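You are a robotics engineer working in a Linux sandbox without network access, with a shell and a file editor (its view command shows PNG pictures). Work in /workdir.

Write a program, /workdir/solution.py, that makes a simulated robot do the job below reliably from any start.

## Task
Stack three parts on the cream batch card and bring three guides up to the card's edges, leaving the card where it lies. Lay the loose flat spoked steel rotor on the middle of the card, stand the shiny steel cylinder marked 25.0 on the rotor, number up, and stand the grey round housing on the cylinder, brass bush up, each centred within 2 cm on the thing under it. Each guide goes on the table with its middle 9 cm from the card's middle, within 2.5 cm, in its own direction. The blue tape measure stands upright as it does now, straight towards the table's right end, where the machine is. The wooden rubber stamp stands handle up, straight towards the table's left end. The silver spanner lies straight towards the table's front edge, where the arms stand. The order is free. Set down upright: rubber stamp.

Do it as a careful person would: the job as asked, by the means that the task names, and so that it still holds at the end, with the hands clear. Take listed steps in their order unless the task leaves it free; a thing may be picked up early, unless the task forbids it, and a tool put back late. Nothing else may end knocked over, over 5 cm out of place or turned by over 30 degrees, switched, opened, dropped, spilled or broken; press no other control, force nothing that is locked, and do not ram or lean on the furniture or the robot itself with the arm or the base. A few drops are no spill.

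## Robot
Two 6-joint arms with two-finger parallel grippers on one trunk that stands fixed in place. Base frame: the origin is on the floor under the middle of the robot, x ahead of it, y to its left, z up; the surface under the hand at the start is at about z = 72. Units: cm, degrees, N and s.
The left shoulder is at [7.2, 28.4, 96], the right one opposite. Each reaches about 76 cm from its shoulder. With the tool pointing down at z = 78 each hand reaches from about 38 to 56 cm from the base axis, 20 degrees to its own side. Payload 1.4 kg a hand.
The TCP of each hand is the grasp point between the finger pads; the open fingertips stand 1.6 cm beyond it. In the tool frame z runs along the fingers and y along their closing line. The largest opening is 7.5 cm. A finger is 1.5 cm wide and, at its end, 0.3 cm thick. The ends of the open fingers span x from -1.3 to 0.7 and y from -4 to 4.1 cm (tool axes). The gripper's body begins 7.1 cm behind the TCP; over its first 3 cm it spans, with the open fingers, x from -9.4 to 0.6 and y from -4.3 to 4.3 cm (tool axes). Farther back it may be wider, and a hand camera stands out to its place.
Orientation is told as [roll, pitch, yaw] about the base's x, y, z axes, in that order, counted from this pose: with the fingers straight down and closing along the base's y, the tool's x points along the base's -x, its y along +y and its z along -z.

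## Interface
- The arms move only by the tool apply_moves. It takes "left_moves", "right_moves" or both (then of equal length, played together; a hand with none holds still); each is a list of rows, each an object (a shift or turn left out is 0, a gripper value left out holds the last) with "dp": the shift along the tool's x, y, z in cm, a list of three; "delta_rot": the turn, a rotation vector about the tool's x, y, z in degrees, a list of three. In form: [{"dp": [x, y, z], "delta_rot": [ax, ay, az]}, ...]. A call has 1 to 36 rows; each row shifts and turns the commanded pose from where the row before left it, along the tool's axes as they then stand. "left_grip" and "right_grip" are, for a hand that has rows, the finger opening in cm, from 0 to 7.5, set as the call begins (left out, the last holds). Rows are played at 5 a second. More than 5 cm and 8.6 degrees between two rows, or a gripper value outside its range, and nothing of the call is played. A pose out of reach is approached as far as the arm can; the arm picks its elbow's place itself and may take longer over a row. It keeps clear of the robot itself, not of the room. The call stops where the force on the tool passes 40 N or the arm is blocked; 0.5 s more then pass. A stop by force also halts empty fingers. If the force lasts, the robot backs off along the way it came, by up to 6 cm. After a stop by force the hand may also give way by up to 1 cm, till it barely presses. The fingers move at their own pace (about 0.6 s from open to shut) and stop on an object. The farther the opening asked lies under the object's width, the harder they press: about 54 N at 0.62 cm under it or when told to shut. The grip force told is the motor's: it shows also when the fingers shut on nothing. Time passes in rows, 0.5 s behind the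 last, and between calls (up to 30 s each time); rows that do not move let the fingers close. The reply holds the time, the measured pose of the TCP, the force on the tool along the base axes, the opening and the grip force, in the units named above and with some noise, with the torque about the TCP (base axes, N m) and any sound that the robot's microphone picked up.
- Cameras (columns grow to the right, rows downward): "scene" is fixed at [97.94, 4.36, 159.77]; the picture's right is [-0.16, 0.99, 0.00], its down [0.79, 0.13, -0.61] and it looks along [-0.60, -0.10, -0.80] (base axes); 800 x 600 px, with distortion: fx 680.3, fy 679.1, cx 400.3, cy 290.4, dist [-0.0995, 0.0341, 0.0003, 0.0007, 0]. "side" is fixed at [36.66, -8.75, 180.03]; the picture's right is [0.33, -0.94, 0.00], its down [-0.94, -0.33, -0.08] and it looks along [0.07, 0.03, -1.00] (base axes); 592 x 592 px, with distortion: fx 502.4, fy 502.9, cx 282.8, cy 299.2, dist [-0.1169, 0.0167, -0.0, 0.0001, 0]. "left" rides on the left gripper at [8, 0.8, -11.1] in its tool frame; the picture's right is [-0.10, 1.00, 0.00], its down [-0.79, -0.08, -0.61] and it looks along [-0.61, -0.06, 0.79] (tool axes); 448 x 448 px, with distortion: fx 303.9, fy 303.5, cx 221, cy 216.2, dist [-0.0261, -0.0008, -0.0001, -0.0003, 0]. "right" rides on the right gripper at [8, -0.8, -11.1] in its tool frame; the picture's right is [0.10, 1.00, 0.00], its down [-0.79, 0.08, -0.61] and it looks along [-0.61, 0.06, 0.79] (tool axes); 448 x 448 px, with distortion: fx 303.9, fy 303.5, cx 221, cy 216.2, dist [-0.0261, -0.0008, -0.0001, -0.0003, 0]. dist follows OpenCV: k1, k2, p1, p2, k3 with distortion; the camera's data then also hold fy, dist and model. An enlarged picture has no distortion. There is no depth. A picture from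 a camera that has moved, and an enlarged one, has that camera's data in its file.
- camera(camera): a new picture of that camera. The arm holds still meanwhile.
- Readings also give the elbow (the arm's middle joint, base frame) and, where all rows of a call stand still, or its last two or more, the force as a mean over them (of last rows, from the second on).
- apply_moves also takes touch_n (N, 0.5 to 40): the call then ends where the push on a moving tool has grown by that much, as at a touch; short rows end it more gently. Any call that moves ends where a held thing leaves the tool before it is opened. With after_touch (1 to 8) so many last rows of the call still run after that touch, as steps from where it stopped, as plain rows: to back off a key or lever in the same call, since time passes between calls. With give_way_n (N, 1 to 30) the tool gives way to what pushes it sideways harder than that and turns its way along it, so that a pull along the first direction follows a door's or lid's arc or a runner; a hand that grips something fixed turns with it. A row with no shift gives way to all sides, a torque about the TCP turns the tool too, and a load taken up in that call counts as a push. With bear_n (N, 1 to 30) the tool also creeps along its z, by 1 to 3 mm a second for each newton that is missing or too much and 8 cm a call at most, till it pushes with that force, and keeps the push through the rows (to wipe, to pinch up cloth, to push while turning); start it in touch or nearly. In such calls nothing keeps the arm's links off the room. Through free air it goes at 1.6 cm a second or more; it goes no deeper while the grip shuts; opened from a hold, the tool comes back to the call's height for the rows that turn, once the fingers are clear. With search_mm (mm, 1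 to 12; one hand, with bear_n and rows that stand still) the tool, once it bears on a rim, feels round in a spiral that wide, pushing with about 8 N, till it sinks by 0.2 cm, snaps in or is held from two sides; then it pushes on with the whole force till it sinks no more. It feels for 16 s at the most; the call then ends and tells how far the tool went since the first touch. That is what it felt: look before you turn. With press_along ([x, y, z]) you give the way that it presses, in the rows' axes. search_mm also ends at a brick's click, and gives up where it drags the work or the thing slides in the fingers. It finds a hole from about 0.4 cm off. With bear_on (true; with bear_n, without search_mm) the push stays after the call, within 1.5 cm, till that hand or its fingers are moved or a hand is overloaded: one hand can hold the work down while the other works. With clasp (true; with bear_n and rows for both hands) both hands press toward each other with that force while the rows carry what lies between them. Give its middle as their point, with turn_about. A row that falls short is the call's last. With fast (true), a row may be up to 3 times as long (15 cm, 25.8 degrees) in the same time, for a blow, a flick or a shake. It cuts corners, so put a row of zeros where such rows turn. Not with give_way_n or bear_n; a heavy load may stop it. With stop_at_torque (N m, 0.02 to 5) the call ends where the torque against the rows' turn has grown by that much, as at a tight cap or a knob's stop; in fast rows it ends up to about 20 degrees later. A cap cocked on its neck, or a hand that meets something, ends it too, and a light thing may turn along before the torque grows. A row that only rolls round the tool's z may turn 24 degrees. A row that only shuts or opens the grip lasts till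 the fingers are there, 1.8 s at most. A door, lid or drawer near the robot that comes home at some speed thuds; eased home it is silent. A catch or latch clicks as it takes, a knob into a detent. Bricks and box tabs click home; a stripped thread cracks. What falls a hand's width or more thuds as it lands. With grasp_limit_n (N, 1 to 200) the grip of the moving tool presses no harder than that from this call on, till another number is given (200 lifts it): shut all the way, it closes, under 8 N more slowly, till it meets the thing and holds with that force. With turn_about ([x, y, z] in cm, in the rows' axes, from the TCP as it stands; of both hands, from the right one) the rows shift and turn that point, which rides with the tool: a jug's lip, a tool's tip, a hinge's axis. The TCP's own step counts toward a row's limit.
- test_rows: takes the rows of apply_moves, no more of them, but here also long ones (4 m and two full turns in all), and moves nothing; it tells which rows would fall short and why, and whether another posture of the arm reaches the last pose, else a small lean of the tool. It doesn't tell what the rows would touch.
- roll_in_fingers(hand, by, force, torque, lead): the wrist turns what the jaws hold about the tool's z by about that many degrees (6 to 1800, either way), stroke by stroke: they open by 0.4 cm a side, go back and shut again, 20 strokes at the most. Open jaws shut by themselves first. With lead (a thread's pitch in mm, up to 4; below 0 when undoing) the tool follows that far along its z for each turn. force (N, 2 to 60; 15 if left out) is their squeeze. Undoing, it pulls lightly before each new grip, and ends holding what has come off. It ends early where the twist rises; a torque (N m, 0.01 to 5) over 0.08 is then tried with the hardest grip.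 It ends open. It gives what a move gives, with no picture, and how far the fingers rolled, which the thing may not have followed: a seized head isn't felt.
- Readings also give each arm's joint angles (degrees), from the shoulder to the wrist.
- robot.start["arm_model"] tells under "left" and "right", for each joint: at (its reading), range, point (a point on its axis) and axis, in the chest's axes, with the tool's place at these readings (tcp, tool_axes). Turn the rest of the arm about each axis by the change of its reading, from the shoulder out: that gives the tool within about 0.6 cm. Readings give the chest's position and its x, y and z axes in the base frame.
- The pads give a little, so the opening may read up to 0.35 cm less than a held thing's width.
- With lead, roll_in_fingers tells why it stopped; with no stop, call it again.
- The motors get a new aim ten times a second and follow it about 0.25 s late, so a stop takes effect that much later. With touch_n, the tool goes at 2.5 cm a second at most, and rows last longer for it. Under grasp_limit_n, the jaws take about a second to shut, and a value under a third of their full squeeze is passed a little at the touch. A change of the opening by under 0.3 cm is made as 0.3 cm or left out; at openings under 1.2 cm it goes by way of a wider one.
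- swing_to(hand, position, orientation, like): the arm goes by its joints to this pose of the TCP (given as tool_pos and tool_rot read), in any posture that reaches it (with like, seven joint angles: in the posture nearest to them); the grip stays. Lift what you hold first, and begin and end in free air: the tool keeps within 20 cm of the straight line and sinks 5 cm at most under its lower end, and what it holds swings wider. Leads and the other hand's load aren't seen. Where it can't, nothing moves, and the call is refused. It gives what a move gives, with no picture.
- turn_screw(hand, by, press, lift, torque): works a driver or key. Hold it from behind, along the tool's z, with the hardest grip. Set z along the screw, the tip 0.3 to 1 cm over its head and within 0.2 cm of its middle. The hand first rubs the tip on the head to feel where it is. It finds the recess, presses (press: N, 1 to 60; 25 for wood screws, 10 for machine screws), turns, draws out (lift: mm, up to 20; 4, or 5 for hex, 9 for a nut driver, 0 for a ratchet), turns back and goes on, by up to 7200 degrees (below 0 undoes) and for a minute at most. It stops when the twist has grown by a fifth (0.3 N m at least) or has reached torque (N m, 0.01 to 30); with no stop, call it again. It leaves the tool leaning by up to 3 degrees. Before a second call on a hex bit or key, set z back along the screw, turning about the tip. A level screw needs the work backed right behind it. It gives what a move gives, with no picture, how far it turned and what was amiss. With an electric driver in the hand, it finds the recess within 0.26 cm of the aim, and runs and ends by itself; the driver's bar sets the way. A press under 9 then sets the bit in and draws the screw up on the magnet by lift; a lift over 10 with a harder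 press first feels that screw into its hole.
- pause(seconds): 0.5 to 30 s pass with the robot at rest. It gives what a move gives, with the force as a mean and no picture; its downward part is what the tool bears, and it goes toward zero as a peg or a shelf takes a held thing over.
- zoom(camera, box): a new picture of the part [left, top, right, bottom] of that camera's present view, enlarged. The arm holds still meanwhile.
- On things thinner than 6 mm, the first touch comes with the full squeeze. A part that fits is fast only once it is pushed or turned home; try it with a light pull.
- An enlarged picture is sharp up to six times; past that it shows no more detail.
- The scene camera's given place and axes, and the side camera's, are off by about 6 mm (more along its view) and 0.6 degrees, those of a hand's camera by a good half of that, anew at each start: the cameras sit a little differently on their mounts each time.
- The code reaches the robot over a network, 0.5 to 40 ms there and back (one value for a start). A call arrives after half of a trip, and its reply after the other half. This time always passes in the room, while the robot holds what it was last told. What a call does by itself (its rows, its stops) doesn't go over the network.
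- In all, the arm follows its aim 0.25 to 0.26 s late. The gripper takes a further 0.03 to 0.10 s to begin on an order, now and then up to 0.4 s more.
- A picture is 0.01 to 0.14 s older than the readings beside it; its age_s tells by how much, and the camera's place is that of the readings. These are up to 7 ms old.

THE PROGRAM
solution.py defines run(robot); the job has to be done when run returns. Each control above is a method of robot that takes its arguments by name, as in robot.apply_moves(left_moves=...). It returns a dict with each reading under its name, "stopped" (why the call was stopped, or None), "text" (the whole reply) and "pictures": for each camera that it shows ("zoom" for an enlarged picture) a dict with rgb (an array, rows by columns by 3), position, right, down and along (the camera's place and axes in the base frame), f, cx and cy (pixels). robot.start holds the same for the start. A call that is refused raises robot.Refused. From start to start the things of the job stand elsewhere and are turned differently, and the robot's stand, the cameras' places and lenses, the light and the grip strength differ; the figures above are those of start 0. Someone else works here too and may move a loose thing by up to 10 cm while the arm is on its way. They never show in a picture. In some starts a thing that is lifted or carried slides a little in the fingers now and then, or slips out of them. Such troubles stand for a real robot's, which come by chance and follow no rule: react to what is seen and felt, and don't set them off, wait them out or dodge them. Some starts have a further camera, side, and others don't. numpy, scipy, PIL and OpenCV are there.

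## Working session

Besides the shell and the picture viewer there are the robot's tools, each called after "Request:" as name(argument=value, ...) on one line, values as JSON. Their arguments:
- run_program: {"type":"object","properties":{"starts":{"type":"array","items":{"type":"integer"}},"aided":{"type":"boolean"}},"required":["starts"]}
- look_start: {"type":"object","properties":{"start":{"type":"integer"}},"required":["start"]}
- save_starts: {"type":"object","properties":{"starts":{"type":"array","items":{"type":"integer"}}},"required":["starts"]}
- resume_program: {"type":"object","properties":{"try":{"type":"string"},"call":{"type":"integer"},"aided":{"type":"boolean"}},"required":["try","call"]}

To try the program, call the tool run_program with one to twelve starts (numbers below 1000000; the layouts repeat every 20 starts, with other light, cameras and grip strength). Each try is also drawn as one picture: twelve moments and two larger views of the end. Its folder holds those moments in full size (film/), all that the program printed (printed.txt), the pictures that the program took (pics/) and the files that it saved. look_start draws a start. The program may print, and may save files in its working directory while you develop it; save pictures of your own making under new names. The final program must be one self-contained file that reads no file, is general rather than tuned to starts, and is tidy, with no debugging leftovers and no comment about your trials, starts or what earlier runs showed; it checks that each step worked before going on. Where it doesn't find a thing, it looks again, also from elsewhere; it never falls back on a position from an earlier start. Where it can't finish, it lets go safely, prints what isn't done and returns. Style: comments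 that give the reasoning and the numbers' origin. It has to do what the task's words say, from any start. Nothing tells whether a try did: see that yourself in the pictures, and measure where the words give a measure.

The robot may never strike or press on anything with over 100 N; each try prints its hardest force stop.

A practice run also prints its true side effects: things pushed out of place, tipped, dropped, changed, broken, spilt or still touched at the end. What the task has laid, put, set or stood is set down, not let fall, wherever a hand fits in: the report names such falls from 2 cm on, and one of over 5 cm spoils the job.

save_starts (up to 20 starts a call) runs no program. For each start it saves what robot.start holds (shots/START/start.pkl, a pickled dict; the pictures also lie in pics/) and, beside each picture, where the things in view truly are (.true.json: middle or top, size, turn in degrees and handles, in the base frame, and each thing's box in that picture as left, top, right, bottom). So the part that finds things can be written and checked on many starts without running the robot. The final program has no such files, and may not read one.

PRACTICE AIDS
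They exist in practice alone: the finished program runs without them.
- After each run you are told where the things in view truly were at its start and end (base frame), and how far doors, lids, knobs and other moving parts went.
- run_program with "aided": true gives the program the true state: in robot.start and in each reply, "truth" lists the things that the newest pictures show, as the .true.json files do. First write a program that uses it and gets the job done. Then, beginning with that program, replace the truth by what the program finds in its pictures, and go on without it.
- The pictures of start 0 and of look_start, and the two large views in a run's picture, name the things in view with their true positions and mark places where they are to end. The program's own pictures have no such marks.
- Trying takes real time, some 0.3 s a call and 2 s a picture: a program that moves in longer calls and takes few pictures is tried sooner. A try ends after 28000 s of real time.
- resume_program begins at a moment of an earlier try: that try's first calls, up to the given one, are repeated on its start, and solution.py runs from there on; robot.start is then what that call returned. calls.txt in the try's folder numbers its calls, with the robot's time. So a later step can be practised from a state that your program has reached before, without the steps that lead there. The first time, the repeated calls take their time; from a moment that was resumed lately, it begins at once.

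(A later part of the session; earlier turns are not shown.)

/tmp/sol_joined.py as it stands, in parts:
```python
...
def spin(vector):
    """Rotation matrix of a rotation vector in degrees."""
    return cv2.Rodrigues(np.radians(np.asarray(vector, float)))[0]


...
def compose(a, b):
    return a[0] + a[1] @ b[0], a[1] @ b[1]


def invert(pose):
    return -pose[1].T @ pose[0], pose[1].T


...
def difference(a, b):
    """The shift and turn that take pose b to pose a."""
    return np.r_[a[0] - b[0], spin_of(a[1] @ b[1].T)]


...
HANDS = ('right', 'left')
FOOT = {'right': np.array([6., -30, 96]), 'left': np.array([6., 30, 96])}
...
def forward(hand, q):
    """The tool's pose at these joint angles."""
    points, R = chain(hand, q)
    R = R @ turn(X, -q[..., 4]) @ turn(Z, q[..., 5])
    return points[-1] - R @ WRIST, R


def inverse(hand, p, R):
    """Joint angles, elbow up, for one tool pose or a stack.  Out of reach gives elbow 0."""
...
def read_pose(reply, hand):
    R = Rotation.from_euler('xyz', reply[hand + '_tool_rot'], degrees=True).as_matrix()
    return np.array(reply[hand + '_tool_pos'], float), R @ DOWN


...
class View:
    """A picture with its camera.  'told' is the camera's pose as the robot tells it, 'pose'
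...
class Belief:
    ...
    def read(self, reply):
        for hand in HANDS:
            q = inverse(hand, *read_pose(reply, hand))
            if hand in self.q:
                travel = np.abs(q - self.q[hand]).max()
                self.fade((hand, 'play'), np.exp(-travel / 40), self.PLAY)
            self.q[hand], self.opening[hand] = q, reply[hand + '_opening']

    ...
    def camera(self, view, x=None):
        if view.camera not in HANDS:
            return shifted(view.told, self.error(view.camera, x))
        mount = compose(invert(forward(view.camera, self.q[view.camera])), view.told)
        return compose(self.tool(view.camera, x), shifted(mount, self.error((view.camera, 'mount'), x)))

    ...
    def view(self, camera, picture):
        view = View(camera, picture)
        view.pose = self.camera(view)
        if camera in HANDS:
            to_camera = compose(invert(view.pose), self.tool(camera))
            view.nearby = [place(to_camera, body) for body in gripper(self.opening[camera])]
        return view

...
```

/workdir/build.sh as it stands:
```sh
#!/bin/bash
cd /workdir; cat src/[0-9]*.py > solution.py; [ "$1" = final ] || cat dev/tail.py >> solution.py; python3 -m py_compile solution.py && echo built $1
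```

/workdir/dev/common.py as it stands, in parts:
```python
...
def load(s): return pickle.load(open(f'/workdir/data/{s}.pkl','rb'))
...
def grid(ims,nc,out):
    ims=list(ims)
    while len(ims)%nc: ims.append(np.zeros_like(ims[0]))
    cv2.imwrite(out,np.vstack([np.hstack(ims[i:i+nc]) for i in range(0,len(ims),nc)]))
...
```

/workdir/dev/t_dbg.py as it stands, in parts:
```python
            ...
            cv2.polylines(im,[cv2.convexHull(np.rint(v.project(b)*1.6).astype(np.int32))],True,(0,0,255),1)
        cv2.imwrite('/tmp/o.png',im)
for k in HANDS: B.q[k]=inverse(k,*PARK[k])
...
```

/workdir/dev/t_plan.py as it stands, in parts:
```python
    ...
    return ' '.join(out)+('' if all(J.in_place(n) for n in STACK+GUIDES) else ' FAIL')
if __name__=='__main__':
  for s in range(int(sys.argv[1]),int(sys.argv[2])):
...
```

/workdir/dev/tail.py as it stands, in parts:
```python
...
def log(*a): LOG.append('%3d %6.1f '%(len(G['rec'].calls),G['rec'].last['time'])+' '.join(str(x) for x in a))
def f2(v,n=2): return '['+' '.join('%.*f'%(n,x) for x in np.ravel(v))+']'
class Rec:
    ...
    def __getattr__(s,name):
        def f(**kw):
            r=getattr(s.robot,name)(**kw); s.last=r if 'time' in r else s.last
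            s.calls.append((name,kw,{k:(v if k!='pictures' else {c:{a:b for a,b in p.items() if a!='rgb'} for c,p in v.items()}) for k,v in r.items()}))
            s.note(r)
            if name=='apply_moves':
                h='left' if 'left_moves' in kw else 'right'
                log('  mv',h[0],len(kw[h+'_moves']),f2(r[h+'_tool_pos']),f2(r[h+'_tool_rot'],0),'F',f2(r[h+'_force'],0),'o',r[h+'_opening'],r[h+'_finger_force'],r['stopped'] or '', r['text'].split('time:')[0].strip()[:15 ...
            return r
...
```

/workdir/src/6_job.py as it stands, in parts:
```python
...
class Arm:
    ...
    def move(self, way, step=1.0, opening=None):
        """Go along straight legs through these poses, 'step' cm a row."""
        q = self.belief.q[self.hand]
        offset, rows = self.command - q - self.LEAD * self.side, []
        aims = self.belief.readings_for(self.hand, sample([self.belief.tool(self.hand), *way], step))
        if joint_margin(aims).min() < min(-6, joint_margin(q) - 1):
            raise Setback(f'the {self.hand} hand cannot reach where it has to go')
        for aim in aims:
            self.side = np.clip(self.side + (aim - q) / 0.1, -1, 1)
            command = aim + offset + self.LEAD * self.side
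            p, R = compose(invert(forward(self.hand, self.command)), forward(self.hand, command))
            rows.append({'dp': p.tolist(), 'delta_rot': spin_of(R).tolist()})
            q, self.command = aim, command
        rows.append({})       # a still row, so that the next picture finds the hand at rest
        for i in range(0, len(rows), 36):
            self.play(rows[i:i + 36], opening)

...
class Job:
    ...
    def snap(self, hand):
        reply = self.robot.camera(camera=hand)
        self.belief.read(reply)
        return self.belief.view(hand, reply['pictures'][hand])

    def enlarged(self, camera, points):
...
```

```bash
cd /workdir; python3 - <<'E'
p='src/6_job.py'; s=open(p).read()
s=s.replace('''        reply = self.robot.camera(camera=hand)
        self.belief.read(reply)
        return self.belief.view(hand, reply['pictures'][hand])
''','''        return self.belief.view(hand, self.robot.camera(camera=hand)['pictures'][hand])
''')
open(p,'w').write(s)
p='dev/tail.py'; s=open(p).read()
s=s.replace('''            if name=='apply_moves':''','''            if name=='camera' and kw['camera'] in HANDS:
                h=kw['camera']; m=compose(invert(read_pose(s.start,h)),View(h,s.start['pictures'][h]).told)
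                d=difference(compose(View(h,r['pictures'][h]).told,invert(m)),read_pose(s.last,h))
                if np.abs(d[:3]).max()>.05: log('CREEP',f2(d))
            if name=='apply_moves':''')
open(p,'w').write(s)
E
./build.sh
```

```text
built
```

Request:
run_program(starts=[1], aided=true)

```text
start 1: the program ran to its end; ended at 273 s after 197 calls; force stops 0; side effects: none; picture: runs/009_start1/film.png
truly, at the start (base frame, cm): rotor middle [41.2, -19.3, 72.6], turned 119.0 degrees; batch card middle [55.6, -5.7, 72.0], turned -90.0 degrees; setting master middle [45.7, 2.0, 73.2], turned 9.0 degrees; tall housing middle [55.0, -37.0, 73.5], turned -90.0 degrees; tape measure middle [44.0, -33.2, 75.3], turned 0.0 degrees; stores table top [47.0, 0.0, 72.0], turned -90.0 degrees; rubber stamp middle [38.3, 26.1, 75.9], turned 0.0 degrees; spanner middle [28.7, -6.5, 72.4], turned -90.0 degrees; parts scale tare button middle [34.4, 35.5, 73.9], slid to -0.0 (shut 0.0, open 0.2); machine cleaner bottle middle [61.0, 23.0, 83.2], turned -150.0 degrees; machine cleaner bottle trigger middle [63.7, 24.5, 90.0], turned to -0.0 degrees (shut 0.0, open 20.0); brass bush middle [55.0, -37.0, 74.3], turned -90.0 degrees
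truly, at the end (base frame, cm): rotor middle [55.3, -5.9, 72.6], turned -171.0 degrees; batch card middle [55.6, -5.7, 72.0], turned -90.0 degrees; setting master middle [55.7, -5.8, 74.5], turned -3.0 degrees; tall housing middle [55.7, -5.8, 77.2], turned -78.0 degrees; tape measure middle [55.6, -14.6, 75.3], turned 1.0 degrees; stores table top [47.0, 0.0, 72.0], turned -90.0 degrees; rubber stamp middle [55.3, 3.6, 75.9], turned 0.0 degrees; spanner middle [46.7, -5.6, 72.4], turned -90.0 degrees; parts scale tare button middle [34.4, 35.5, 73.9], slid to -0.0 (shut 0.0, open 0.2); parts scale middle [43.0, 41.0, 72.9], turned -90.0 degrees
truly, parts that move: parts scale tare button slides from 0 (shut) to 2 (open) mm: -0 at the start, -0 to -0 on the way, -0 at the end; machine cleaner bottle trigger turns from 0 (shut) to 20 (open) degrees: -0 at the start, -0 to -0 on the way, -0 at the end
Setback: the rotor is not where it was
All six things are in place.
true: rot 0.4, cyl 0.4, hou 0.0, tap 0.1, rub 0.4, spa 0.1
calls 197, time 272, cpu 34
```

```bash
cd /workdir; sed -n 12,125p runs/009_start1/log.txt | cut -c1-130
```

```text
  8    6.5 pick_up rotor None right h15 t15 c0.1
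  9   23.7   mv r 12 [36.86 -21.16 81.93] [-0 -15 15] F [-3 -1 0] o 7.5 0.1  
 10   23.7     see scene rotor True s0.97 m1.00 d[0.03 0.05 -0.00] sd0.47 err[-1.70 -1.24 -0.00]
 11   23.7     see right rotor True s0.94 m1.00 d[2.19 1.49 -0.27] sd2.11 err[-0.53 -0.59 -0.00]
 11   23.7     see right tape me True s0.91 m0.80 d[0.19 -0.11 0.36] sd0.74 err[-0.50 -0.47 0.09] y-1
 11   23.7     see right cylinde True s0.83 m0.65 d[0.24 -0.03 -0.15] sd0.68 err[-0.78 -0.56 0.05]
 11   23.7     see right card True s0.98 m0.99 d[0.13 0.22 -0.03] sd0.30 err[-0.61 -0.45 0.00] y0
 12   26.3 TRUE MOVE rotor [-0.3 -6.0 0.0] yaw 119.0 117.0 tilt 0
 12   26.3   mv r 6 [40.00 -19.40 75.90] [-1 -21 17] F [-2 -0 2] o 7.5 0.1  
 13   26.3     see right rotor False s0.05 m0.00 d[-0.33 -0.06 -0.20] sd0.30 err[-0.23 5.71 -0.00]
 13   26.3     see right cylinde True s0.88 m0.48 d[0.14 -0.01 -0.01] sd0.29 err[-0.59 -0.50 0.05]
 13   26.3     see right card True s0.99 m0.99 d[0.08 0.09 0.04] sd0.24 err[-0.47 -0.30 0.01] y0
 13   26.3 forget rotor
 13   26.3 SETBACK the rotor is not where it was
 13   26.3 recover
 14   29.3   mv r 11 [40.09 -19.39 83.20] [-1 -21 17] F [-0 1 -1] o 7.5 0.1  
 14   29.3 find {'rotor'}
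 20   29.3     see scene rotor True s0.88 m0.97 d[-0.05 -0.04 -0.05] sd5.03 err[-0.59 -0.46 -0.00]
 20   29.3 pick_up rotor None right h-45 t25 c1.4
 21   34.1   mv r 12 [37.87 -22.26 81.38] [-0 -26 -44] F [-2 -2 -0] o 7.5 0.0  
 22   34.1     see scene rotor True s0.96 m0.99 d[0.01 0.04 -0.02] sd0.47 err[-0.58 -0.42 -0.00]
 23   34.1 CREEP [0.09 0.01 -0.03 -0.11 0.03 0.03]
 23   34.1     see right rotor True s0.94 m0.99 d[0.18 -0.19 -0.09] sd0.54 err[-0.38 -0.59 -0.00]
 23   34.1     see right tape me True s0.97 m0.57 d[-0.09 -0.20 0.09] sd0.30 err[-0.34 -0.37 0.09] y-1
 23   34.1     see right housing True s0.83 m0.73 d[-0.05 -0.17 0.03] sd0.35 err[-0.44 -0.51 -0.04]
 24   36.3   mv r 5 [40.24 -24.22 76.40] [0 -26 -44] F [-3 0 1] o 7.5 0.1  
 25   36.3 CREEP [0.08 0.01 -0.03 -0.05 0.06 -0.03]
 25   36.3     see right rotor True s0.97 m0.91 d[0.08 -0.07 0.01] sd0.28 err[-0.29 -0.44 -0.00]
 25   36.3     see right tape me True s0.96 m0.58 d[-0.01 -0.07 0.06] sd0.18 err[-0.33 -0.35 0.10] y-1
 25   36.3     see right housing True s0.85 m0.76 d[0.03 -0.06 0.01] sd0.21 err[-0.41 -0.54 -0.04]
 26   37.7   mv r 4 [39.89 -24.26 76.14] [-0 -26 -44] F [-1 -1 1] o 7.5 0.0  
 27   39.7   mv r 7 [41.09 -25.14 74.10] [-0 -26 -44] F [-4 1 1] o 7.5 0.0  
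 28   39.7 CREEP [0.09 0.01 -0.02 -0.06 0.03 -0.02]
 28   39.7     see right rotor True s0.89 m0.70 d[0.04 -0.00 0.02] sd0.18 err[-0.27 -0.36 -0.01]
 28   39.7     see right tape me True s0.98 m0.64 d[0.01 -0.01 0.02] sd0.16 err[-0.30 -0.35 0.10] y-1
 28   39.7     see right housing True s0.92 m0.54 d[0.00 -0.01 -0.01] sd0.20 err[-0.39 -0.53 -0.04]
 29   41.1   mv r 4 [40.85 -25.04 73.78] [-0 -26 -44] F [0 -1 2] o 7.5 0.0  
 30   42.5   mv r 4 [40.83 -25.12 73.73] [-0 -26 -44] F [-3 0 3] o 7.5 0.0  
 31   43.8   mv r 4 [40.84 -25.08 73.72] [-1 -26 -43] F [-4 -0 4] o 7.5 0.1  
 32   45.4   mv r 4 [40.82 -25.19 73.70] [-1 -26 -44] F [-2 0 4] o 5.22 55.0  
 32   45.4 hold rotor err[-0.17 -0.25 -0.01]
 33   47.3   mv r 7 [40.80 -25.16 75.40] [-1 -26 -44] F [-0 -0 -4] o 5.22 54.9  
 33   47.3 put_down rotor
 34   47.3 CREEP [0.06 0.04 -0.02 -0.04 0.03 0.01]
 34   47.3     see right rotor True s0.92 m0.68 d[0.04 0.06 -0.04] sd0.41 err[-0.17 -0.40 0.05]
 34   47.3     see right tape me True s0.91 m0.22 d[0.08 -0.03 0.04] sd0.21 err[-0.28 -0.38 0.10] y-1
 34   47.3     see right housing True s0.88 m0.53 d[0.05 -0.01 0.03] sd0.20 err[-0.35 -0.57 -0.04]
 35   51.7   mv r 18 [54.91 -5.84 75.84] [-1 -25 28] F [-6 -5 0] o 5.22 54.8  
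 36   51.7 CREEP [-0.01 0.00 -0.06 0.03 0.04 0.02]
 36   51.7     see right rotor True s0.91 m0.75 d[0.15 0.06 -0.18] sd0.52 err[0.15 0.23 0.16]
 36   51.7     see right card True s0.99 m0.45 d[0.28 0.38 0.40] sd0.40 err[-0.04 -0.23 0.01] y-0
 37   53.2   mv r 4 [55.23 -5.27 75.63] [-1 -25 28] F [-5 -3 0] o 5.22 54.7  
 38   53.2     see right rotor True s0.90 m0.76 d[0.03 0.03 -0.02] sd0.26 err[0.26 0.01 -0.23]
 38   53.2     see right card True s0.99 m0.67 d[0.02 0.01 0.06] sd0.14 err[-0.03 -0.22 0.01] y-0
 39   55.0   mv r 5 [55.30 -5.43 74.80] [-1 -25 28] F [-1 0 1] o 5.22 54.8  
 40   55.0 CREEP [-0.02 -0.01 -0.07 -0.00 0.09 -0.01]
 40   55.0     see right rotor True s0.89 m0.73 d[0.05 0.01 -0.06] sd0.21 err[0.38 -0.13 -0.25]
 40   55.0     see right card True s1.00 m0.42 d[0.05 -0.11 0.02] sd0.11 err[-0.04 -0.20 0.01] y-0
 41   56.6   mv r 4 [55.32 -5.46 74.52] [-1 -25 28] F [-7 -5 0] o 5.22 55.0  
 42   57.9   mv r 4 [55.21 -5.54 74.19] [-1 -24 28] F [2 0 -1] o 5.22 55.2  
 43   59.3   mv r 4 [54.96 -5.59 74.48] [-1 -24 28] F [0 -0 -4] o 5.22 54.5  
 44   60.8   mv r 5 [55.24 -5.37 74.30] [-1 -25 28] F [-3 -2 1] o 5.22 55.4  
 45   62.3   mv r 5 [55.18 -5.47 74.05] [-1 -24 28] F [-4 -1 2] o 5.22 55.3  
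 46   63.9   mv r 5 [55.24 -5.49 74.02] [-1 -25 28] F [-6 -5 2] o 5.22 55.2  
 47   65.8   mv r 4 [55.26 -5.51 74.05] [-1 -25 28] F [-0 0 0] o 6.62 0.0  
 48   68.0   mv r 8 [54.57 -5.85 76.55] [-1 -25 28] F [6 3 -2] o 6.62 0.1  
 49   69.7   mv r 6 [54.41 -5.88 78.50] [-1 -25 28] F [-0 0 -2] o 7.5 0.0  
 50   69.7     see right rotor True s0.96 m0.78 d[-0.10 -0.08 -0.01] sd0.74 err[0.32 -0.05 -0.00]
 50   69.7     see right card True s1.00 m0.97 d[0.15 0.04 0.13] sd0.21 err[0.06 -0.15 0.01] y-0
 50   69.7 pick_up cylinder None right h38 t20 c0.2
 51   72.3   mv r 8 [42.76 0.02 83.40] [-1 -21 39] F [1 1 -1] o 7.5 0.0  
 52   72.3     see scene cylinde True s0.94 m0.94 d[-0.07 -0.02 -0.10] sd0.41 err[-0.20 -0.35 0.05]
 53   72.3     see right cylinde True s0.80 m0.91 d[0.20 0.31 0.10] sd0.42 err[-0.11 -0.12 0.05]
 53   72.3     see right rotor True s0.94 m0.83 d[0.02 0.01 -0.07] sd0.23 err[0.13 -0.07 -0.01]
 53   72.3     see right card True s1.00 m0.99 d[0.03 0.06 0.04] sd0.15 err[-0.02 -0.12 0.01] y-0
 53   72.3     see right rubber  True s0.88 m0.88 d[0.36 0.17 0.08] sd0.40 err[-0.22 -0.20 -0.01] y0
 54   74.5   mv r 5 [44.73 1.77 78.12] [-1 -21 39] F [-5 -4 1] o 7.0 0.0  
 55   74.5 CREEP [-0.02 0.01 -0.06 -0.05 0.06 0.02]
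 55   74.5     see right cylinde True s0.92 m0.92 d[0.03 0.18 -0.02] sd0.27 err[-0.16 -0.00 0.04]
 55   74.5     see right rotor True s0.93 m0.69 d[0.00 0.01 -0.02] sd0.17 err[0.07 -0.04 -0.01]
 55   74.5     see right card True s1.00 m0.99 d[0.01 0.01 0.01] sd0.15 err[-0.04 -0.07 0.01] y-0
 56   76.0   mv r 4 [44.26 1.37 77.54] [-1 -20 39] F [-1 -1 1] o 7.0 0.0  
 57   77.3   mv r 4 [44.53 1.68 77.96] [-1 -21 39] F [-3 -3 1] o 7.0 0.1  
 58   79.6   mv r 9 [45.52 2.51 74.71] [-1 -21 39] F [-4 -3 2] o 7.0 0.0  
 59   79.6 CREEP [-0.01 0.02 -0.05 0.02 0.13 0.09]
 59   79.6     see right cylinde True s0.86 m0.82 d[-0.04 -0.03 0.08] sd0.19 err[-0.18 -0.03 0.05]
 59   79.6     see right rotor True s1.00 m0.63 d[0.01 0.00 0.02] sd0.16 err[0.07 -0.04 -0.01]
 60   81.1   mv r 4 [45.50 2.46 74.16] [-1 -21 39] F [0 1 2] o 7.0 0.1  
 61   82.7   mv r 4 [45.50 2.39 74.10] [-1 -21 39] F [-1 -1 3] o 4.72 55.5  
 61   82.7 hold cylinder err[-0.09 -0.13 -0.05]
 62   84.6   mv r 7 [44.69 1.66 74.63] [-1 -18 39] F [3 3 -6] o 4.72 55.0  
 62   84.6 put_down cylinder
 63   84.6 CREEP [-0.06 -0.01 -0.05 -0.02 0.13 0.03]
 63   84.6     see right cylinde True s0.98 m0.86 d[0.02 0.06 -0.05] sd0.41 err[0.05 0.02 0.18] tilt 3/3
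 63   84.6     see right rotor True s0.97 m0.59 d[0.13 -0.08 0.23] sd0.21 err[0.10 -0.03 -0.01]
 63   84.6     see right card True s1.00 m0.99 d[0.04 0.00 0.04] sd0.19 err[-0.01 -0.04 0.01] y-0
 64   87.6   mv r 11 [55.01 -5.72 77.96] [-1 -22 27] F [-7 -3 -3] o 4.72 55.2  
 65   87.6     see right cylinde True s0.96 m0.67 d[0.01 0.00 0.00] sd0.51 err[-0.04 -0.09 -0.09]
 65   87.6     see right rotor True s0.96 m0.78 d[-0.00 -0.07 -0.06] sd0.22 err[0.07 -0.02 -0.01]
 65   87.6     see right card True s0.99 m0.85 d[-0.01 -0.05 0.04] sd0.14 err[-0.04 -0.04 0.02] y-0
 66   89.4   mv r 5 [55.23 -5.72 76.84] [-1 -21 27] F [-8 -3 -3] o 4.72 54.6  
 67   89.4 CREEP [-0.04 -0.00 -0.06 -0.03 0.14 0.01]
 67   89.4     see right cylinde True s0.96 m0.68 d[0.00 -0.00 -0.01] sd0.21 err[-0.04 -0.00 0.01]
 67   89.4     see right rotor True s0.97 m0.70 d[0.04 0.00 -0.00] sd0.12 err[0.07 -0.00 -0.01]
 67   89.4     see right card True s1.00 m0.70 d[0.01 -0.02 0.02] sd0.11 err[-0.03 -0.04 0.02] y-0
 68   91.2   mv r 5 [55.25 -5.74 75.71] [-0 -22 27] F [3 2 -2] o 4.72 55.2  
 69   92.6   mv r 4 [55.06 -5.92 75.95] [-1 -21 27] F [6 3 -7] o 4.72 54.7  
 70   93.9   mv r 4 [55.32 -5.60 75.95] [-0 -22 27] F [4 2 -4] o 4.72 55.6  
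 71   93.9     see right cylinde True s0.99 m0.65 d[0.03 0.01 0.04] sd0.16 err[-0.12 0.14 0.07]
 71   93.9     see right rotor True s0.90 m0.70 d[0.03 0.18 0.08] sd0.14 err[0.09 0.01 -0.01]
 71   93.9     see right card True s0.99 m0.55 d[0.00 0.05 0.06] sd0.12 err[-0.02 -0.03 0.02] y-0
 72   95.4   mv r 4 [55.24 -5.49 75.93] [-0 -22 27] F [-6 -3 -2] o 4.72 55.0  
 73   96.8   mv r 4 [55.30 -5.55 75.63] [-1 -22 27] F [-7 -4 -2] o 4.72 54.9  
 74   98.3   mv r 5 [55.51 -5.47 75.44] [-1 -22 27] F [-0 -1 -2] o 4.72 54.5  
```

View /workdir/runs/009_start1/film.png

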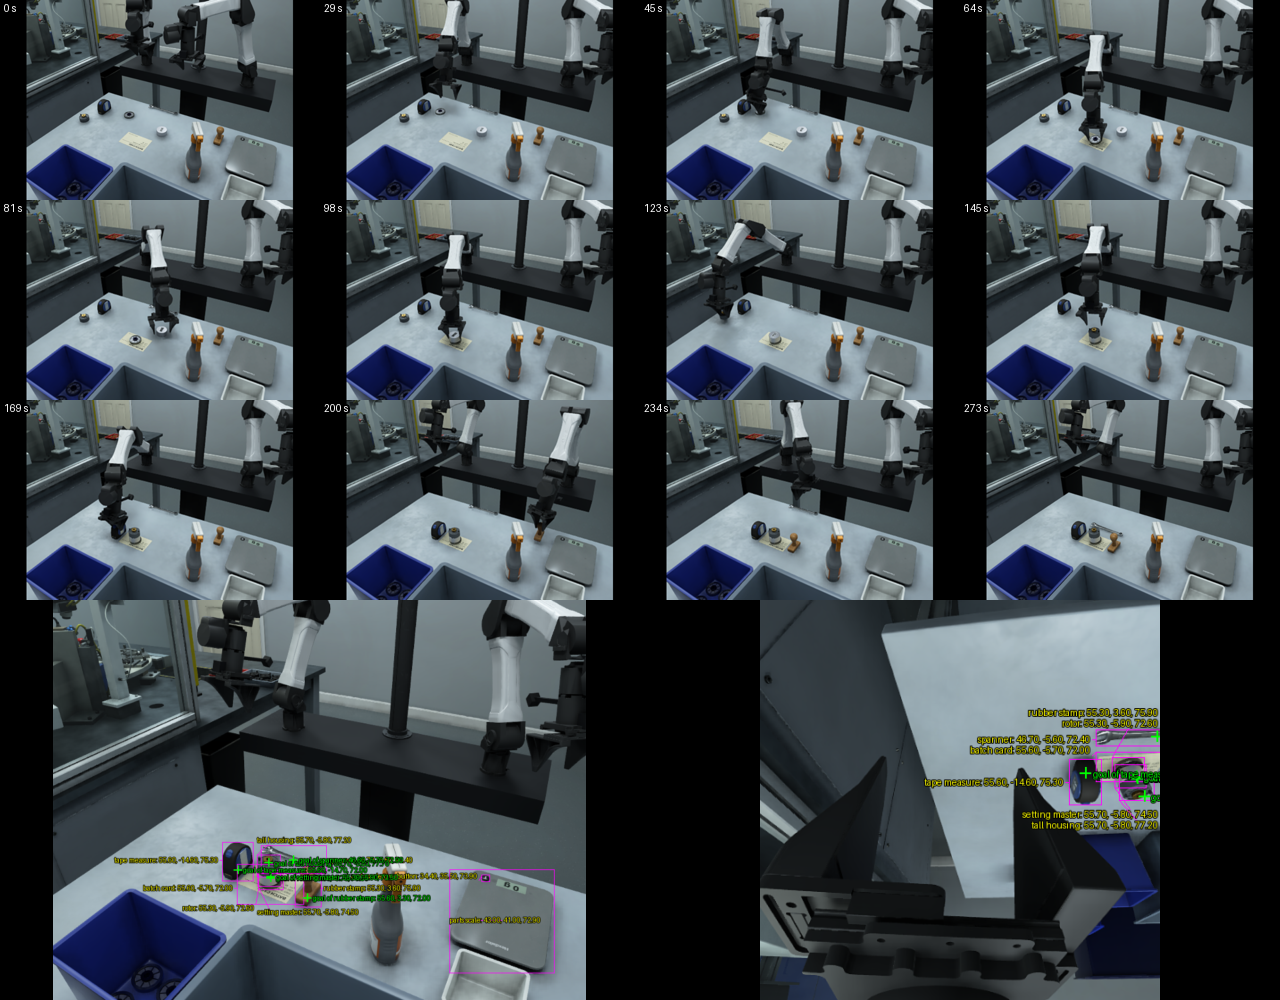

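```bash
cd /workdir; sed -n '126,$p' runs/009_start1/log.txt | grep -v CREEP | awk '/ see /{ if ($0 ~ /False|None/) print; next} {print}' | cut -c1-110 | awk 'NR<=12 || NR>38' | head -120
```

```text
 75   99.8   mv r 5 [55.53 -5.46 75.40] [-1 -22 27] F [5 2 1] o 4.72 55.3  
 76  101.4   mv r 4 [56.06 -5.25 75.69] [-1 -24 28] F [0 -0 -1] o 6.02 0.0  
 77  103.7   mv r 9 [55.02 -5.81 79.87] [-1 -24 27] F [6 3 0] o 6.02 0.1  
 78  105.5   mv r 6 [54.88 -5.89 81.80] [-1 -24 27] F [-0 -1 -2] o 7.5 0.1  
 79  105.5 pick_up housing None right h8 t20 c0.4
 80  109.2   mv r 14 [51.62 -37.53 84.16] [-1 -21 9] F [-4 1 1] o 7.5 0.0  
 83  111.5   mv r 6 [53.35 -37.62 78.08] [-1 -21 9] F [-6 -0 1] o 7.0 0.1  
 85  112.9   mv r 4 [53.55 -37.02 77.97] [-2 -20 9] F [-6 0 1] o 7.0 0.0  
 86  115.3   mv r 9 [55.08 -36.99 74.43] [-1 -21 9] F [-9 1 1] o 7.0 0.1  
 88  116.7   mv r 4 [54.54 -36.93 73.80] [-1 -20 9] F [-4 0 1] o 7.0 0.1  
 89  118.1   mv r 4 [55.28 -37.00 74.13] [-2 -21 9] F [-6 2 1] o 7.0 0.2  
 90  119.4   mv r 4 [54.74 -36.98 73.83] [-2 -20 9] F [4 -1 -1] o 7.0 0.0  
123  165.7   mv r 4 [55.41 -14.31 77.40] [-2 -17 1] F [8 3 -3] o 3.16 54.7  
125  167.3   mv r 4 [55.41 -14.25 76.78] [-1 -18 2] F [4 1 -3] o 3.16 55.0  
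127  168.9   mv r 4 [55.41 -14.26 76.41] [-1 -18 2] F [1 0 -1] o 3.16 54.8  
128  170.5   mv r 5 [55.47 -14.26 76.27] [-1 -18 2] F [-5 -2 -1] o 3.16 55.0  
129  172.0   mv r 5 [55.47 -14.29 76.22] [-1 -18 2] F [-2 -1 -0] o 3.16 54.4  
130  173.5   mv r 4 [55.57 -14.28 76.22] [-1 -18 2] F [-2 -0 1] o 4.36 0.1  
131  176.5   mv r 12 [54.34 -14.05 82.59] [-0 -19 2] F [6 2 -1] o 4.36 0.1  
132  178.2   mv r 6 [54.29 -14.13 84.56] [-0 -20 1] F [-1 -2 -2] o 7.48 0.0  
133  178.2 pick_up rubber stamp None left h-15 t25 c0.5
134  182.5   mv r 16 [24.40 -35.23 98.58] [-2 -16 -10] F [2 0 -0] o 7.48 0.1  
135  185.2   mv l 11 [33.00 27.13 88.19] [0 -24 -15] F [-0 0 1] o 7.5 0.1  
138  187.8   mv l 6 [36.39 26.55 83.33] [-0 -27 -15] F [-2 1 2] o 5.6 0.1  
140  189.2   mv l 4 [36.52 26.22 83.59] [-0 -28 -14] F [2 1 -1] o 5.6 0.1  
141  190.6   mv l 4 [36.23 26.28 83.06] [-0 -27 -14] F [-3 1 2] o 5.6 0.1  
142  191.9   mv l 4 [36.78 26.29 83.84] [0 -28 -15] F [1 -1 -3] o 5.6 0.0  
143  194.6   mv l 11 [38.37 25.61 78.67] [-0 -27 -14] F [-3 1 2] o 5.6 0.1  
145  196.1   mv l 4 [38.45 25.67 78.45] [-0 -28 -14] F [0 0 0] o 5.6 0.1  
146  197.6   mv l 4 [38.42 25.67 78.43] [-0 -28 -14] F [-3 0 2] o 2.94 54.9  
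146  197.6 hold rubber stamp err[-0.59 -0.09 -0.01] y-0
147  199.6   mv l 7 [38.46 25.67 80.75] [-0 -28 -14] F [-1 0 -3] o 2.94 54.7  
147  199.6 put_down rubber stamp
149  203.8   mv l 18 [55.90 2.74 80.81] [-2 -28 -14] F [-7 5 0] o 2.94 55.0  
151  205.8   mv l 5 [55.51 2.05 80.52] [-2 -28 -14] F [4 -1 -1] o 2.94 55.1  
153  207.7   mv l 5 [55.19 2.20 79.51] [-2 -28 -14] F [6 -3 -0] o 2.94 54.9  
154  209.0   mv l 4 [55.49 1.84 80.07] [-2 -29 -14] F [-5 4 0] o 2.94 54.6  
155  210.3   mv l 4 [55.43 2.04 79.83] [-2 -28 -14] F [2 -1 0] o 2.94 55.1  
157  211.9   mv l 4 [55.18 2.25 78.84] [-2 -28 -14] F [2 -2 0] o 2.94 55.1  
158  213.2   mv l 4 [55.62 1.99 79.47] [-2 -29 -14] F [2 -1 -2] o 2.94 54.4  
159  214.6   mv l 4 [55.12 2.32 79.05] [-2 -28 -14] F [-4 2 -2] o 2.94 54.8  
160  216.1   mv l 5 [55.16 2.25 78.83] [-2 -28 -14] F [-0 -0 1] o 2.94 55.1  
161  217.7   mv l 5 [55.26 2.17 78.82] [-2 -28 -14] F [-1 0 1] o 2.94 54.6  
162  219.2   mv l 4 [55.28 2.21 78.81] [-2 -28 -14] F [-1 1 2] o 4.34 0.1  
163  221.9   mv l 11 [53.01 2.82 83.47] [-2 -28 -14] F [4 -2 -2] o 4.34 0.0  
164  223.7   mv l 6 [53.10 2.66 85.49] [-2 -28 -14] F [0 0 -3] o 7.5 0.1  
165  223.7 pick_up spanner None right h92 t10 c0.5
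166  229.8   mv l 21 [21.78 43.27 98.20] [-1 -18 41] F [-1 -2 -3] o 7.5 0.1  
167  233.7   mv r 17 [28.96 -7.56 81.72] [-1 -10 93] F [-2 -3 0] o 7.48 0.1  
170  236.6   mv r 5 [28.60 -6.32 75.98] [-1 -10 91] F [0 -0 2] o 3.56 0.1  
172  238.5   mv r 6 [28.35 -6.09 73.96] [-1 -10 91] F [-1 -1 1] o 3.56 0.0  
174  240.0   mv r 4 [28.75 -5.57 73.87] [-2 -10 91] F [-2 -4 3] o 3.56 0.1  
175  241.3   mv r 4 [28.64 -5.70 73.76] [-2 -10 91] F [-0 1 1] o 3.56 0.0  
176  242.7   mv r 4 [28.62 -5.70 73.75] [-2 -10 91] F [-2 -2 2] o 3.56 0.1  
177  244.2 TRUE MOVE spanner [-0.6 0.0 0.0] yaw -90.0 -90.0 tilt 1
177  244.2   mv r 4 [28.15 -5.72 73.77] [-1 -10 91] F [-4 -1 3] o 1.24 54.4  
177  244.2 hold spanner err[-0.00 0.49 0.05] y-0
178  246.1   mv r 7 [28.29 -5.90 75.69] [-1 -9 91] F [-0 0 -3] o 1.24 55.3  
178  246.1 put_down spanner
180  249.8   mv r 13 [46.64 -5.37 76.43] [-9 -9 92] F [3 3 -1] o 1.24 55.2  
182  251.7   mv r 5 [46.66 -5.19 75.73] [-8 -7 91] F [-4 -3 1] o 1.24 55.6  
184  253.6   mv r 5 [46.54 -5.04 74.70] [-8 -8 92] F [-1 0 1] o 1.24 55.1  
186  255.2   mv r 4 [46.65 -4.96 74.37] [-9 -9 92] F [0 0 1] o 1.24 55.1  
187  256.6   mv r 4 [46.42 -5.08 74.06] [-9 -8 92] F [2 2 0] o 1.24 54.8  
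188  257.9   mv r 4 [46.44 -5.15 74.31] [-8 -8 92] F [-1 -1 -0] o 1.24 54.7  
189  259.4   mv r 5 [46.51 -5.10 74.16] [-8 -8 92] F [-4 -3 0] o 1.24 55.1  
190  261.0   mv r 5 [46.68 -4.95 74.01] [-9 -9 92] F [-1 1 1] o 1.24 54.8  
191  262.5   mv r 5 [46.67 -4.94 73.98] [-9 -9 92] F [2 1 3] o 1.24 54.5  
192  264.5 TRUE MOVE spanner [-0.1 0.0 -0.1] yaw -90.0 -90.0 tilt 1
192  264.5   mv r 4 [46.90 -4.84 74.08] [-10 -9 92] F [1 1 -0] o 2.54 0.1  
193  266.4   mv r 7 [46.32 -5.42 76.07] [-9 -8 92] F [4 4 -2] o 2.54 0.1  
194  268.1   mv r 6 [46.37 -5.42 78.14] [-9 -8 92] F [1 0 -3] o 7.46 0.0  
195  268.1 confirmed
196  272.5   mv r 17 [24.45 -35.33 98.38] [-1 -16 -11] F [1 1 -3] o 7.46 0.0  
197  272.5 scene [1.33 1.28 0.46 -0.43 0.42 -0.06]
197  272.5 side [0.00 0.00 0.00 0.00 0.00 0.00]
197  272.5 ('right', 'mount') [0.48 0.28 -0.44 -0.15 -0.24 -0.08]
197  272.5 ('right', 'joints') [-0.54 -0.33 0.62 0.61 1.03 0.74]
197  272.5 ('right', 'play') [-0.00 -0.01 -0.00 -0.02 -0.00 0.01]
197  272.5 ('left', 'mount') [-0.37 0.20 0.44 -0.18 0.27 0.02]
197  272.5 ('left', 'joints') [0.92 1.12 -0.67 2.71 0.07 1.54]
197  272.5 ('left', 'play') [0.01 0.00 -0.01 0.04 0.03 -0.00]
```

```bash
cd /workdir/dev; cat > fric.py <<'E'
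from common import *
import glob
def series(path):
    st,calls=pickle.load(open(path,'rb')); cmd={h:read_pose(st,h) for h in HANDS}; last=st; out=[]
    for i,(n,kw,r) in enumerate(calls):
        if n!='apply_moves': continue
        h='left' if 'left_moves' in kw else 'right'; qs=[inverse(h,*cmd[h])]
        for row in kw[h+'_moves']:
            cmd[h]=compose(cmd[h],(np.array(row.get('dp',[0,0,0.])),spin(row.get('delta_rot',[0,0,0.])))); qs.append(inverse(h,*cmd[h]))
        out.append(dict(i=i+1,h=h,c=np.array(qs),q0=inverse(h,*read_pose(last,h)),q1=inverse(h,*read_pose(r,h)),o=r[h+'_opening'],ff=r[h+'_finger_force'],F=r[h+'_force'],z=r[h+'_tool_pos'][2],dt=r['time']-last['time'],stopped=r['stopped'])); last=r
    return out
if __name__=='__main__':
    import matplotlib; matplotlib.use('Agg'); import matplotlib.pyplot as plt
    S=[d for p in sys.argv[1:] for d in series(p)]
    S=[d for d in S if d['ff']<10 and d['z']>74.3 or (d['ff']>10 and d['o']<3.5 and d['z']>79)]
    fig,ax=plt.subplots(2,3,figsize=(13,8))
    for j,a in enumerate(ax.ravel()):
        for h,m in (('right','o'),('left','x')):
            D=[d for d in S if d['h']==h]
            a.scatter([np.clip(d['q1'][j]-d['q0'][j],-3,3) for d in D],[d['c'][-1][j]-d['q1'][j] for d in D],c=[np.hypot(*(forward(h,d['q1'])[0]-FOOT[h])[:2]) for d in D],marker=m,s=18,vmin=15,vmax=60)
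        a.grid(); a.set_title('joint %d: lag vs motion'%j)
    plt.tight_layout(); plt.savefig('/tmp/o.png',dpi=80)
E
python3 fric.py ../runs/009_start1/rec.pkl
```

```text
Traceback (most recent call last):
  File "/workdir/dev/fric.py", line 13, in <module>
    import matplotlib; matplotlib.use('Agg'); import matplotlib.pyplot as plt
    ^^^^^^^^^^^^^^^^^
ModuleNotFoundError: No module named 'matplotlib'
```

View /tmp/o.png

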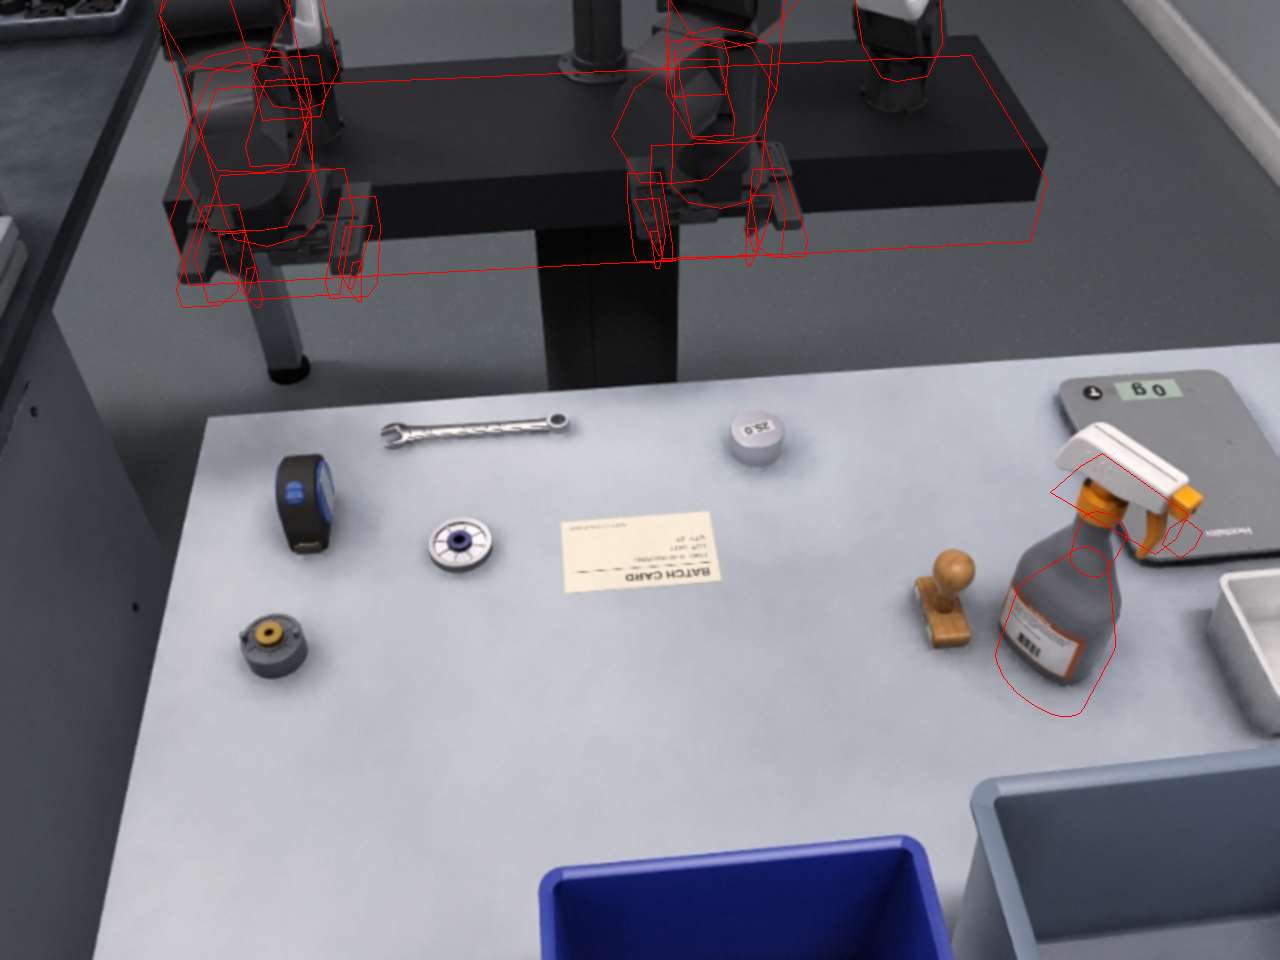

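Request:
run_program(starts=[0,2,3,11], aided=true)

```text
start 0: the program ran to its end; ended at 266 s after 198 calls; force stops 0; side effects: none; picture: runs/010_start0/film.png
truly, at the start (base frame, cm): rotor middle [47.5, -26.4, 72.6], turned 21.0 degrees; batch card middle [63.8, -24.7, 72.0], turned -90.0 degrees; setting master middle [44.5, -11.9, 73.2], turned -33.0 degrees; tall housing middle [55.0, -42.2, 73.5], turned -90.0 degrees; tape measure middle [47.6, -36.1, 75.3], turned 0.0 degrees; stores table top [47.0, 0.0, 72.0], turned -90.0 degrees; rubber stamp middle [36.1, 13.8, 75.9], turned 0.0 degrees; spanner middle [35.4, -13.8, 72.4], turned -90.0 degrees; brass bush middle [55.0, -42.2, 74.3], turned -90.0 degrees; parts scale tare button middle [34.4, 30.3, 73.9], slid to -0.0 (shut 0.0, open 0.2); machine cleaner bottle middle [61.0, 17.7, 83.2], turned -150.0 degrees; machine cleaner bottle trigger middle [63.7, 19.3, 90.0], turned to -0.0 degrees (shut 0.0, open 20.0); parts scale middle [43.0, 35.8, 72.9], turned -90.0 degrees
truly, at the end (base frame, cm): rotor middle [64.5, -25.4, 72.6], turned 20.0 degrees; batch card middle [64.0, -25.0, 72.0], turned -90.0 degrees; setting master middle [64.8, -25.5, 74.5], turned -51.0 degrees; tall housing middle [64.8, -25.5, 77.2], turned -17.0 degrees; tape measure middle [64.3, -33.9, 75.3], turned 4.0 degrees; stores table top [47.0, 0.0, 72.0], turned -90.0 degrees; rubber stamp middle [63.9, -16.3, 75.9], turned -6.0 degrees; spanner middle [54.8, -24.4, 72.4], turned -89.0 degrees; parts scale tare button middle [34.4, 30.3, 73.9], slid to -0.0 (shut 0.0, open 0.2); parts scale middle [43.0, 35.8, 72.9], turned -90.0 degrees
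truly, parts that move: parts scale tare button slides from 0 (shut) to 2 (open) mm: -0 at the start, -0 to -0 on the way, -0 at the end; machine cleaner bottle trigger turns from 0 (shut) to 20 (open) degrees: -0 at the start, -0 to -0 on the way, -0 at the end
Setback: the rotor is not where it was
All six things are in place.
true: rot 0.6, cyl 0.3, hou 0.0, tap 0.3, rub 0.3, spa 0.6
calls 198, time 266, cpu 33

start 2: the program ran to its end; ended at 255 s after 179 calls; force stops 0; side effects: none; picture: runs/010_start2/film.png
truly, at the start (base frame, cm): rotor middle [50.6, -15.8, 72.6], turned 112.0 degrees; batch card middle [52.4, -1.0, 72.0], turned -90.0 degrees; setting master middle [41.5, 10.5, 73.2], turned -76.0 degrees; tall housing middle [60.0, -30.1, 73.5], turned -90.0 degrees; tape measure middle [46.4, -28.5, 75.3], turned 0.0 degrees; stores table top [52.0, 5.0, 72.0], turned -90.0 degrees; rubber stamp middle [61.7, 22.1, 75.9], turned 0.0 degrees; spanner middle [36.9, -14.6, 72.4], turned -90.0 degrees; brass bush middle [60.0, -30.1, 74.3], turned -90.0 degrees; parts scale tare button middle [39.4, 42.4, 73.9], slid to -0.0 (shut 0.0, open 0.2); machine cleaner bottle middle [66.0, 29.9, 83.2], turned -150.0 degrees; machine cleaner bottle trigger middle [68.7, 31.4, 90.0], turned to -0.0 degrees (shut 0.0, open 20.0)
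truly, at the end (base frame, cm): rotor middle [51.9, -1.3, 72.6], turned 129.0 degrees; batch card middle [52.4, -1.0, 72.0], turned -90.0 degrees; setting master middle [52.2, -1.1, 74.5], turned -95.0 degrees; tall housing middle [52.1, -1.2, 77.2], turned -79.0 degrees; tape measure middle [52.4, -9.9, 75.3], turned 0.0 degrees; stores table top [52.0, 5.0, 72.0], turned -90.0 degrees; rubber stamp middle [52.2, 7.7, 75.9], turned -4.0 degrees; spanner middle [43.4, -0.9, 72.4], turned -91.0 degrees; parts scale tare button middle [39.4, 42.4, 73.9], slid to -0.0 (shut 0.0, open 0.2); parts scale middle [48.0, 47.9, 72.9], turned -90.0 degrees
truly, parts that move: parts scale tare button slides from 0 (shut) to 2 (open) mm: -0 at the start, -0 to -0 on the way, -0 at the end; machine cleaner bottle trigger turns from 0 (shut) to 20 (open) degrees: -0 at the start, -0 to -0 on the way, -0 at the end
All six things are in place.
true: rot 0.6, cyl 0.4, hou 0.1, tap 0.1, rub 0.4, spa 0.1
calls 179, time 255, cpu 35

start 3: the program ran to its end; ended at 275 s after 191 calls; force stops 0; side effects: none; picture: runs/010_start3/film.png
truly, at the start (base frame, cm): rotor middle [45.6, -10.4, 72.6], turned 132.0 degrees; batch card middle [66.3, -7.3, 72.0], turned -90.0 degrees; setting master middle [36.7, -0.7, 73.2], turned -141.0 degrees; tall housing middle [60.0, -32.5, 73.5], turned -90.0 degrees; tape measure middle [51.9, -28.4, 75.3], turned 0.0 degrees; stores table top [52.0, 5.0, 72.0], turned -90.0 degrees; rubber stamp middle [59.8, 13.7, 75.9], turned 0.0 degrees; spanner middle [33.8, -18.8, 72.4], turned -90.0 degrees; brass bush middle [60.0, -32.5, 74.3], turned -90.0 degrees; parts scale tare button middle [39.4, 40.0, 73.9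], slid to -0.0 (shut 0.0, open 0.2)
truly, at the end (base frame, cm): rotor middle [66.3, -7.2, 72.6], turned 102.0 degrees; batch card middle [66.3, -7.3, 72.0], turned -90.0 degrees; setting master middle [67.0, -7.0, 74.5], turned 168.0 degrees; tall housing middle [67.0, -6.9, 77.2], turned -90.0 degrees; tape measure middle [65.7, -16.3, 75.3], turned 0.0 degrees; stores table top [52.0, 5.0, 72.0], turned -90.0 degrees; rubber stamp middle [66.3, 1.7, 75.9], turned 0.0 degrees; spanner middle [57.1, -7.7, 72.4], turned -90.0 degrees; parts scale tare button middle [39.4, 40.0, 73.9], slid to -0.0 (shut 0.0, open 0.2); parts scale middle [48.0, 45.5, 72.9], turned -90.0 degrees
truly, parts that move: parts scale tare button slides from 0 (shut) to 2 (open) mm: -0 at the start, -0 to -0 on the way, -0 at the end; machine cleaner bottle trigger turns from 0 (shut) to 20 (open) degrees: -0 at the start, -0 to -0 on the way, -0 at the end
Setback: the cylinder is not where it was
All six things are in place.
true: rot 0.1, cyl 0.7, hou 0.1, tap 0.6, rub 0.0, spa 0.4
calls 191, time 275, cpu 45

start 11: the program ran to its end; ended at 325 s after 240 calls; force stops 0; side effects: none; picture: runs/010_start11/film.png
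truly, at the start (base frame, cm): rotor middle [42.2, -23.4, 72.6], turned -15.0 degrees; batch card middle [51.9, -7.2, 72.0], turned -90.0 degrees; setting master middle [29.4, 8.2, 73.2], turned -142.0 degrees; tall housing middle [50.0, -35.6, 73.5], turned -90.0 degrees; tape measure middle [27.2, -41.9, 75.3], turned 0.0 degrees; stores table top [42.0, -5.0, 72.0], turned -90.0 degrees; rubber stamp middle [27.1, 16.9, 75.9], turned 0.0 degrees; spanner middle [24.6, -18.8, 72.4], turned -90.0 degrees; brass bush middle [50.0, -35.6, 74.3], turned -90.0 degrees; machine cleaner bottle middle [56.0, 24.4, 83.2], turned -150.0 degrees; parts scale tare button middle [29.4, 36.9, 73.9], slid to -0.0 (shut 0.0, open 0.2); machine cleaner bottle trigger middle [58.7, 25.9, 90.0], turned to -0.0 degrees (shut 0.0, open 20.0)
truly, at the end (base frame, cm): rotor middle [51.7, -7.2, 72.6], turned -10.0 degrees; batch card middle [52.0, -7.3, 72.0], turned -90.0 degrees; setting master middle [51.9, -7.2, 74.5], turned 153.0 degrees; tall housing middle [51.9, -7.2, 77.2], turned -53.0 degrees; tape measure middle [51.9, -16.2, 75.3], turned 1.0 degrees; stores table top [42.0, -5.0, 72.0], turned -90.0 degrees; rubber stamp middle [51.9, 1.6, 75.9], turned -9.0 degrees; spanner middle [43.2, -7.3, 72.4], turned -89.0 degrees; parts scale tare button middle [29.4, 36.9, 73.9], slid to -0.0 (shut 0.0, open 0.2); parts scale middle [38.0, 42.4, 72.9], turned -90.0 degrees; machine cleaner bottle trigger middle [58.7, 25.9, 90.0], turned to -0.0 degrees (shut 0.0, open 20.0); machine cleaner bottle middle [56.0, 24.4, 83.2], turned -150.0 degrees; brass bush middle [51.9, -7.2, 78.0], turned -53.0 degrees
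truly, parts that move: parts scale tare button slides from 0 (shut) to 2 (open) mm: -0 at the start, -0 to -0 on the way, -0 at the end; machine cleaner bottle trigger turns from 0 (shut) to 20 (open) degrees: -0 at the start, -0 to -0 on the way, -0 at the end
Setback: the rotor is not where it was
Setback: the spanner has slipped out of the fingers
All six things are in place.
true: rot 0.3, cyl 0.2, hou 0.0, tap 0.1, rub 0.1, spa 0.2
calls 240, time 325, cpu 50
```

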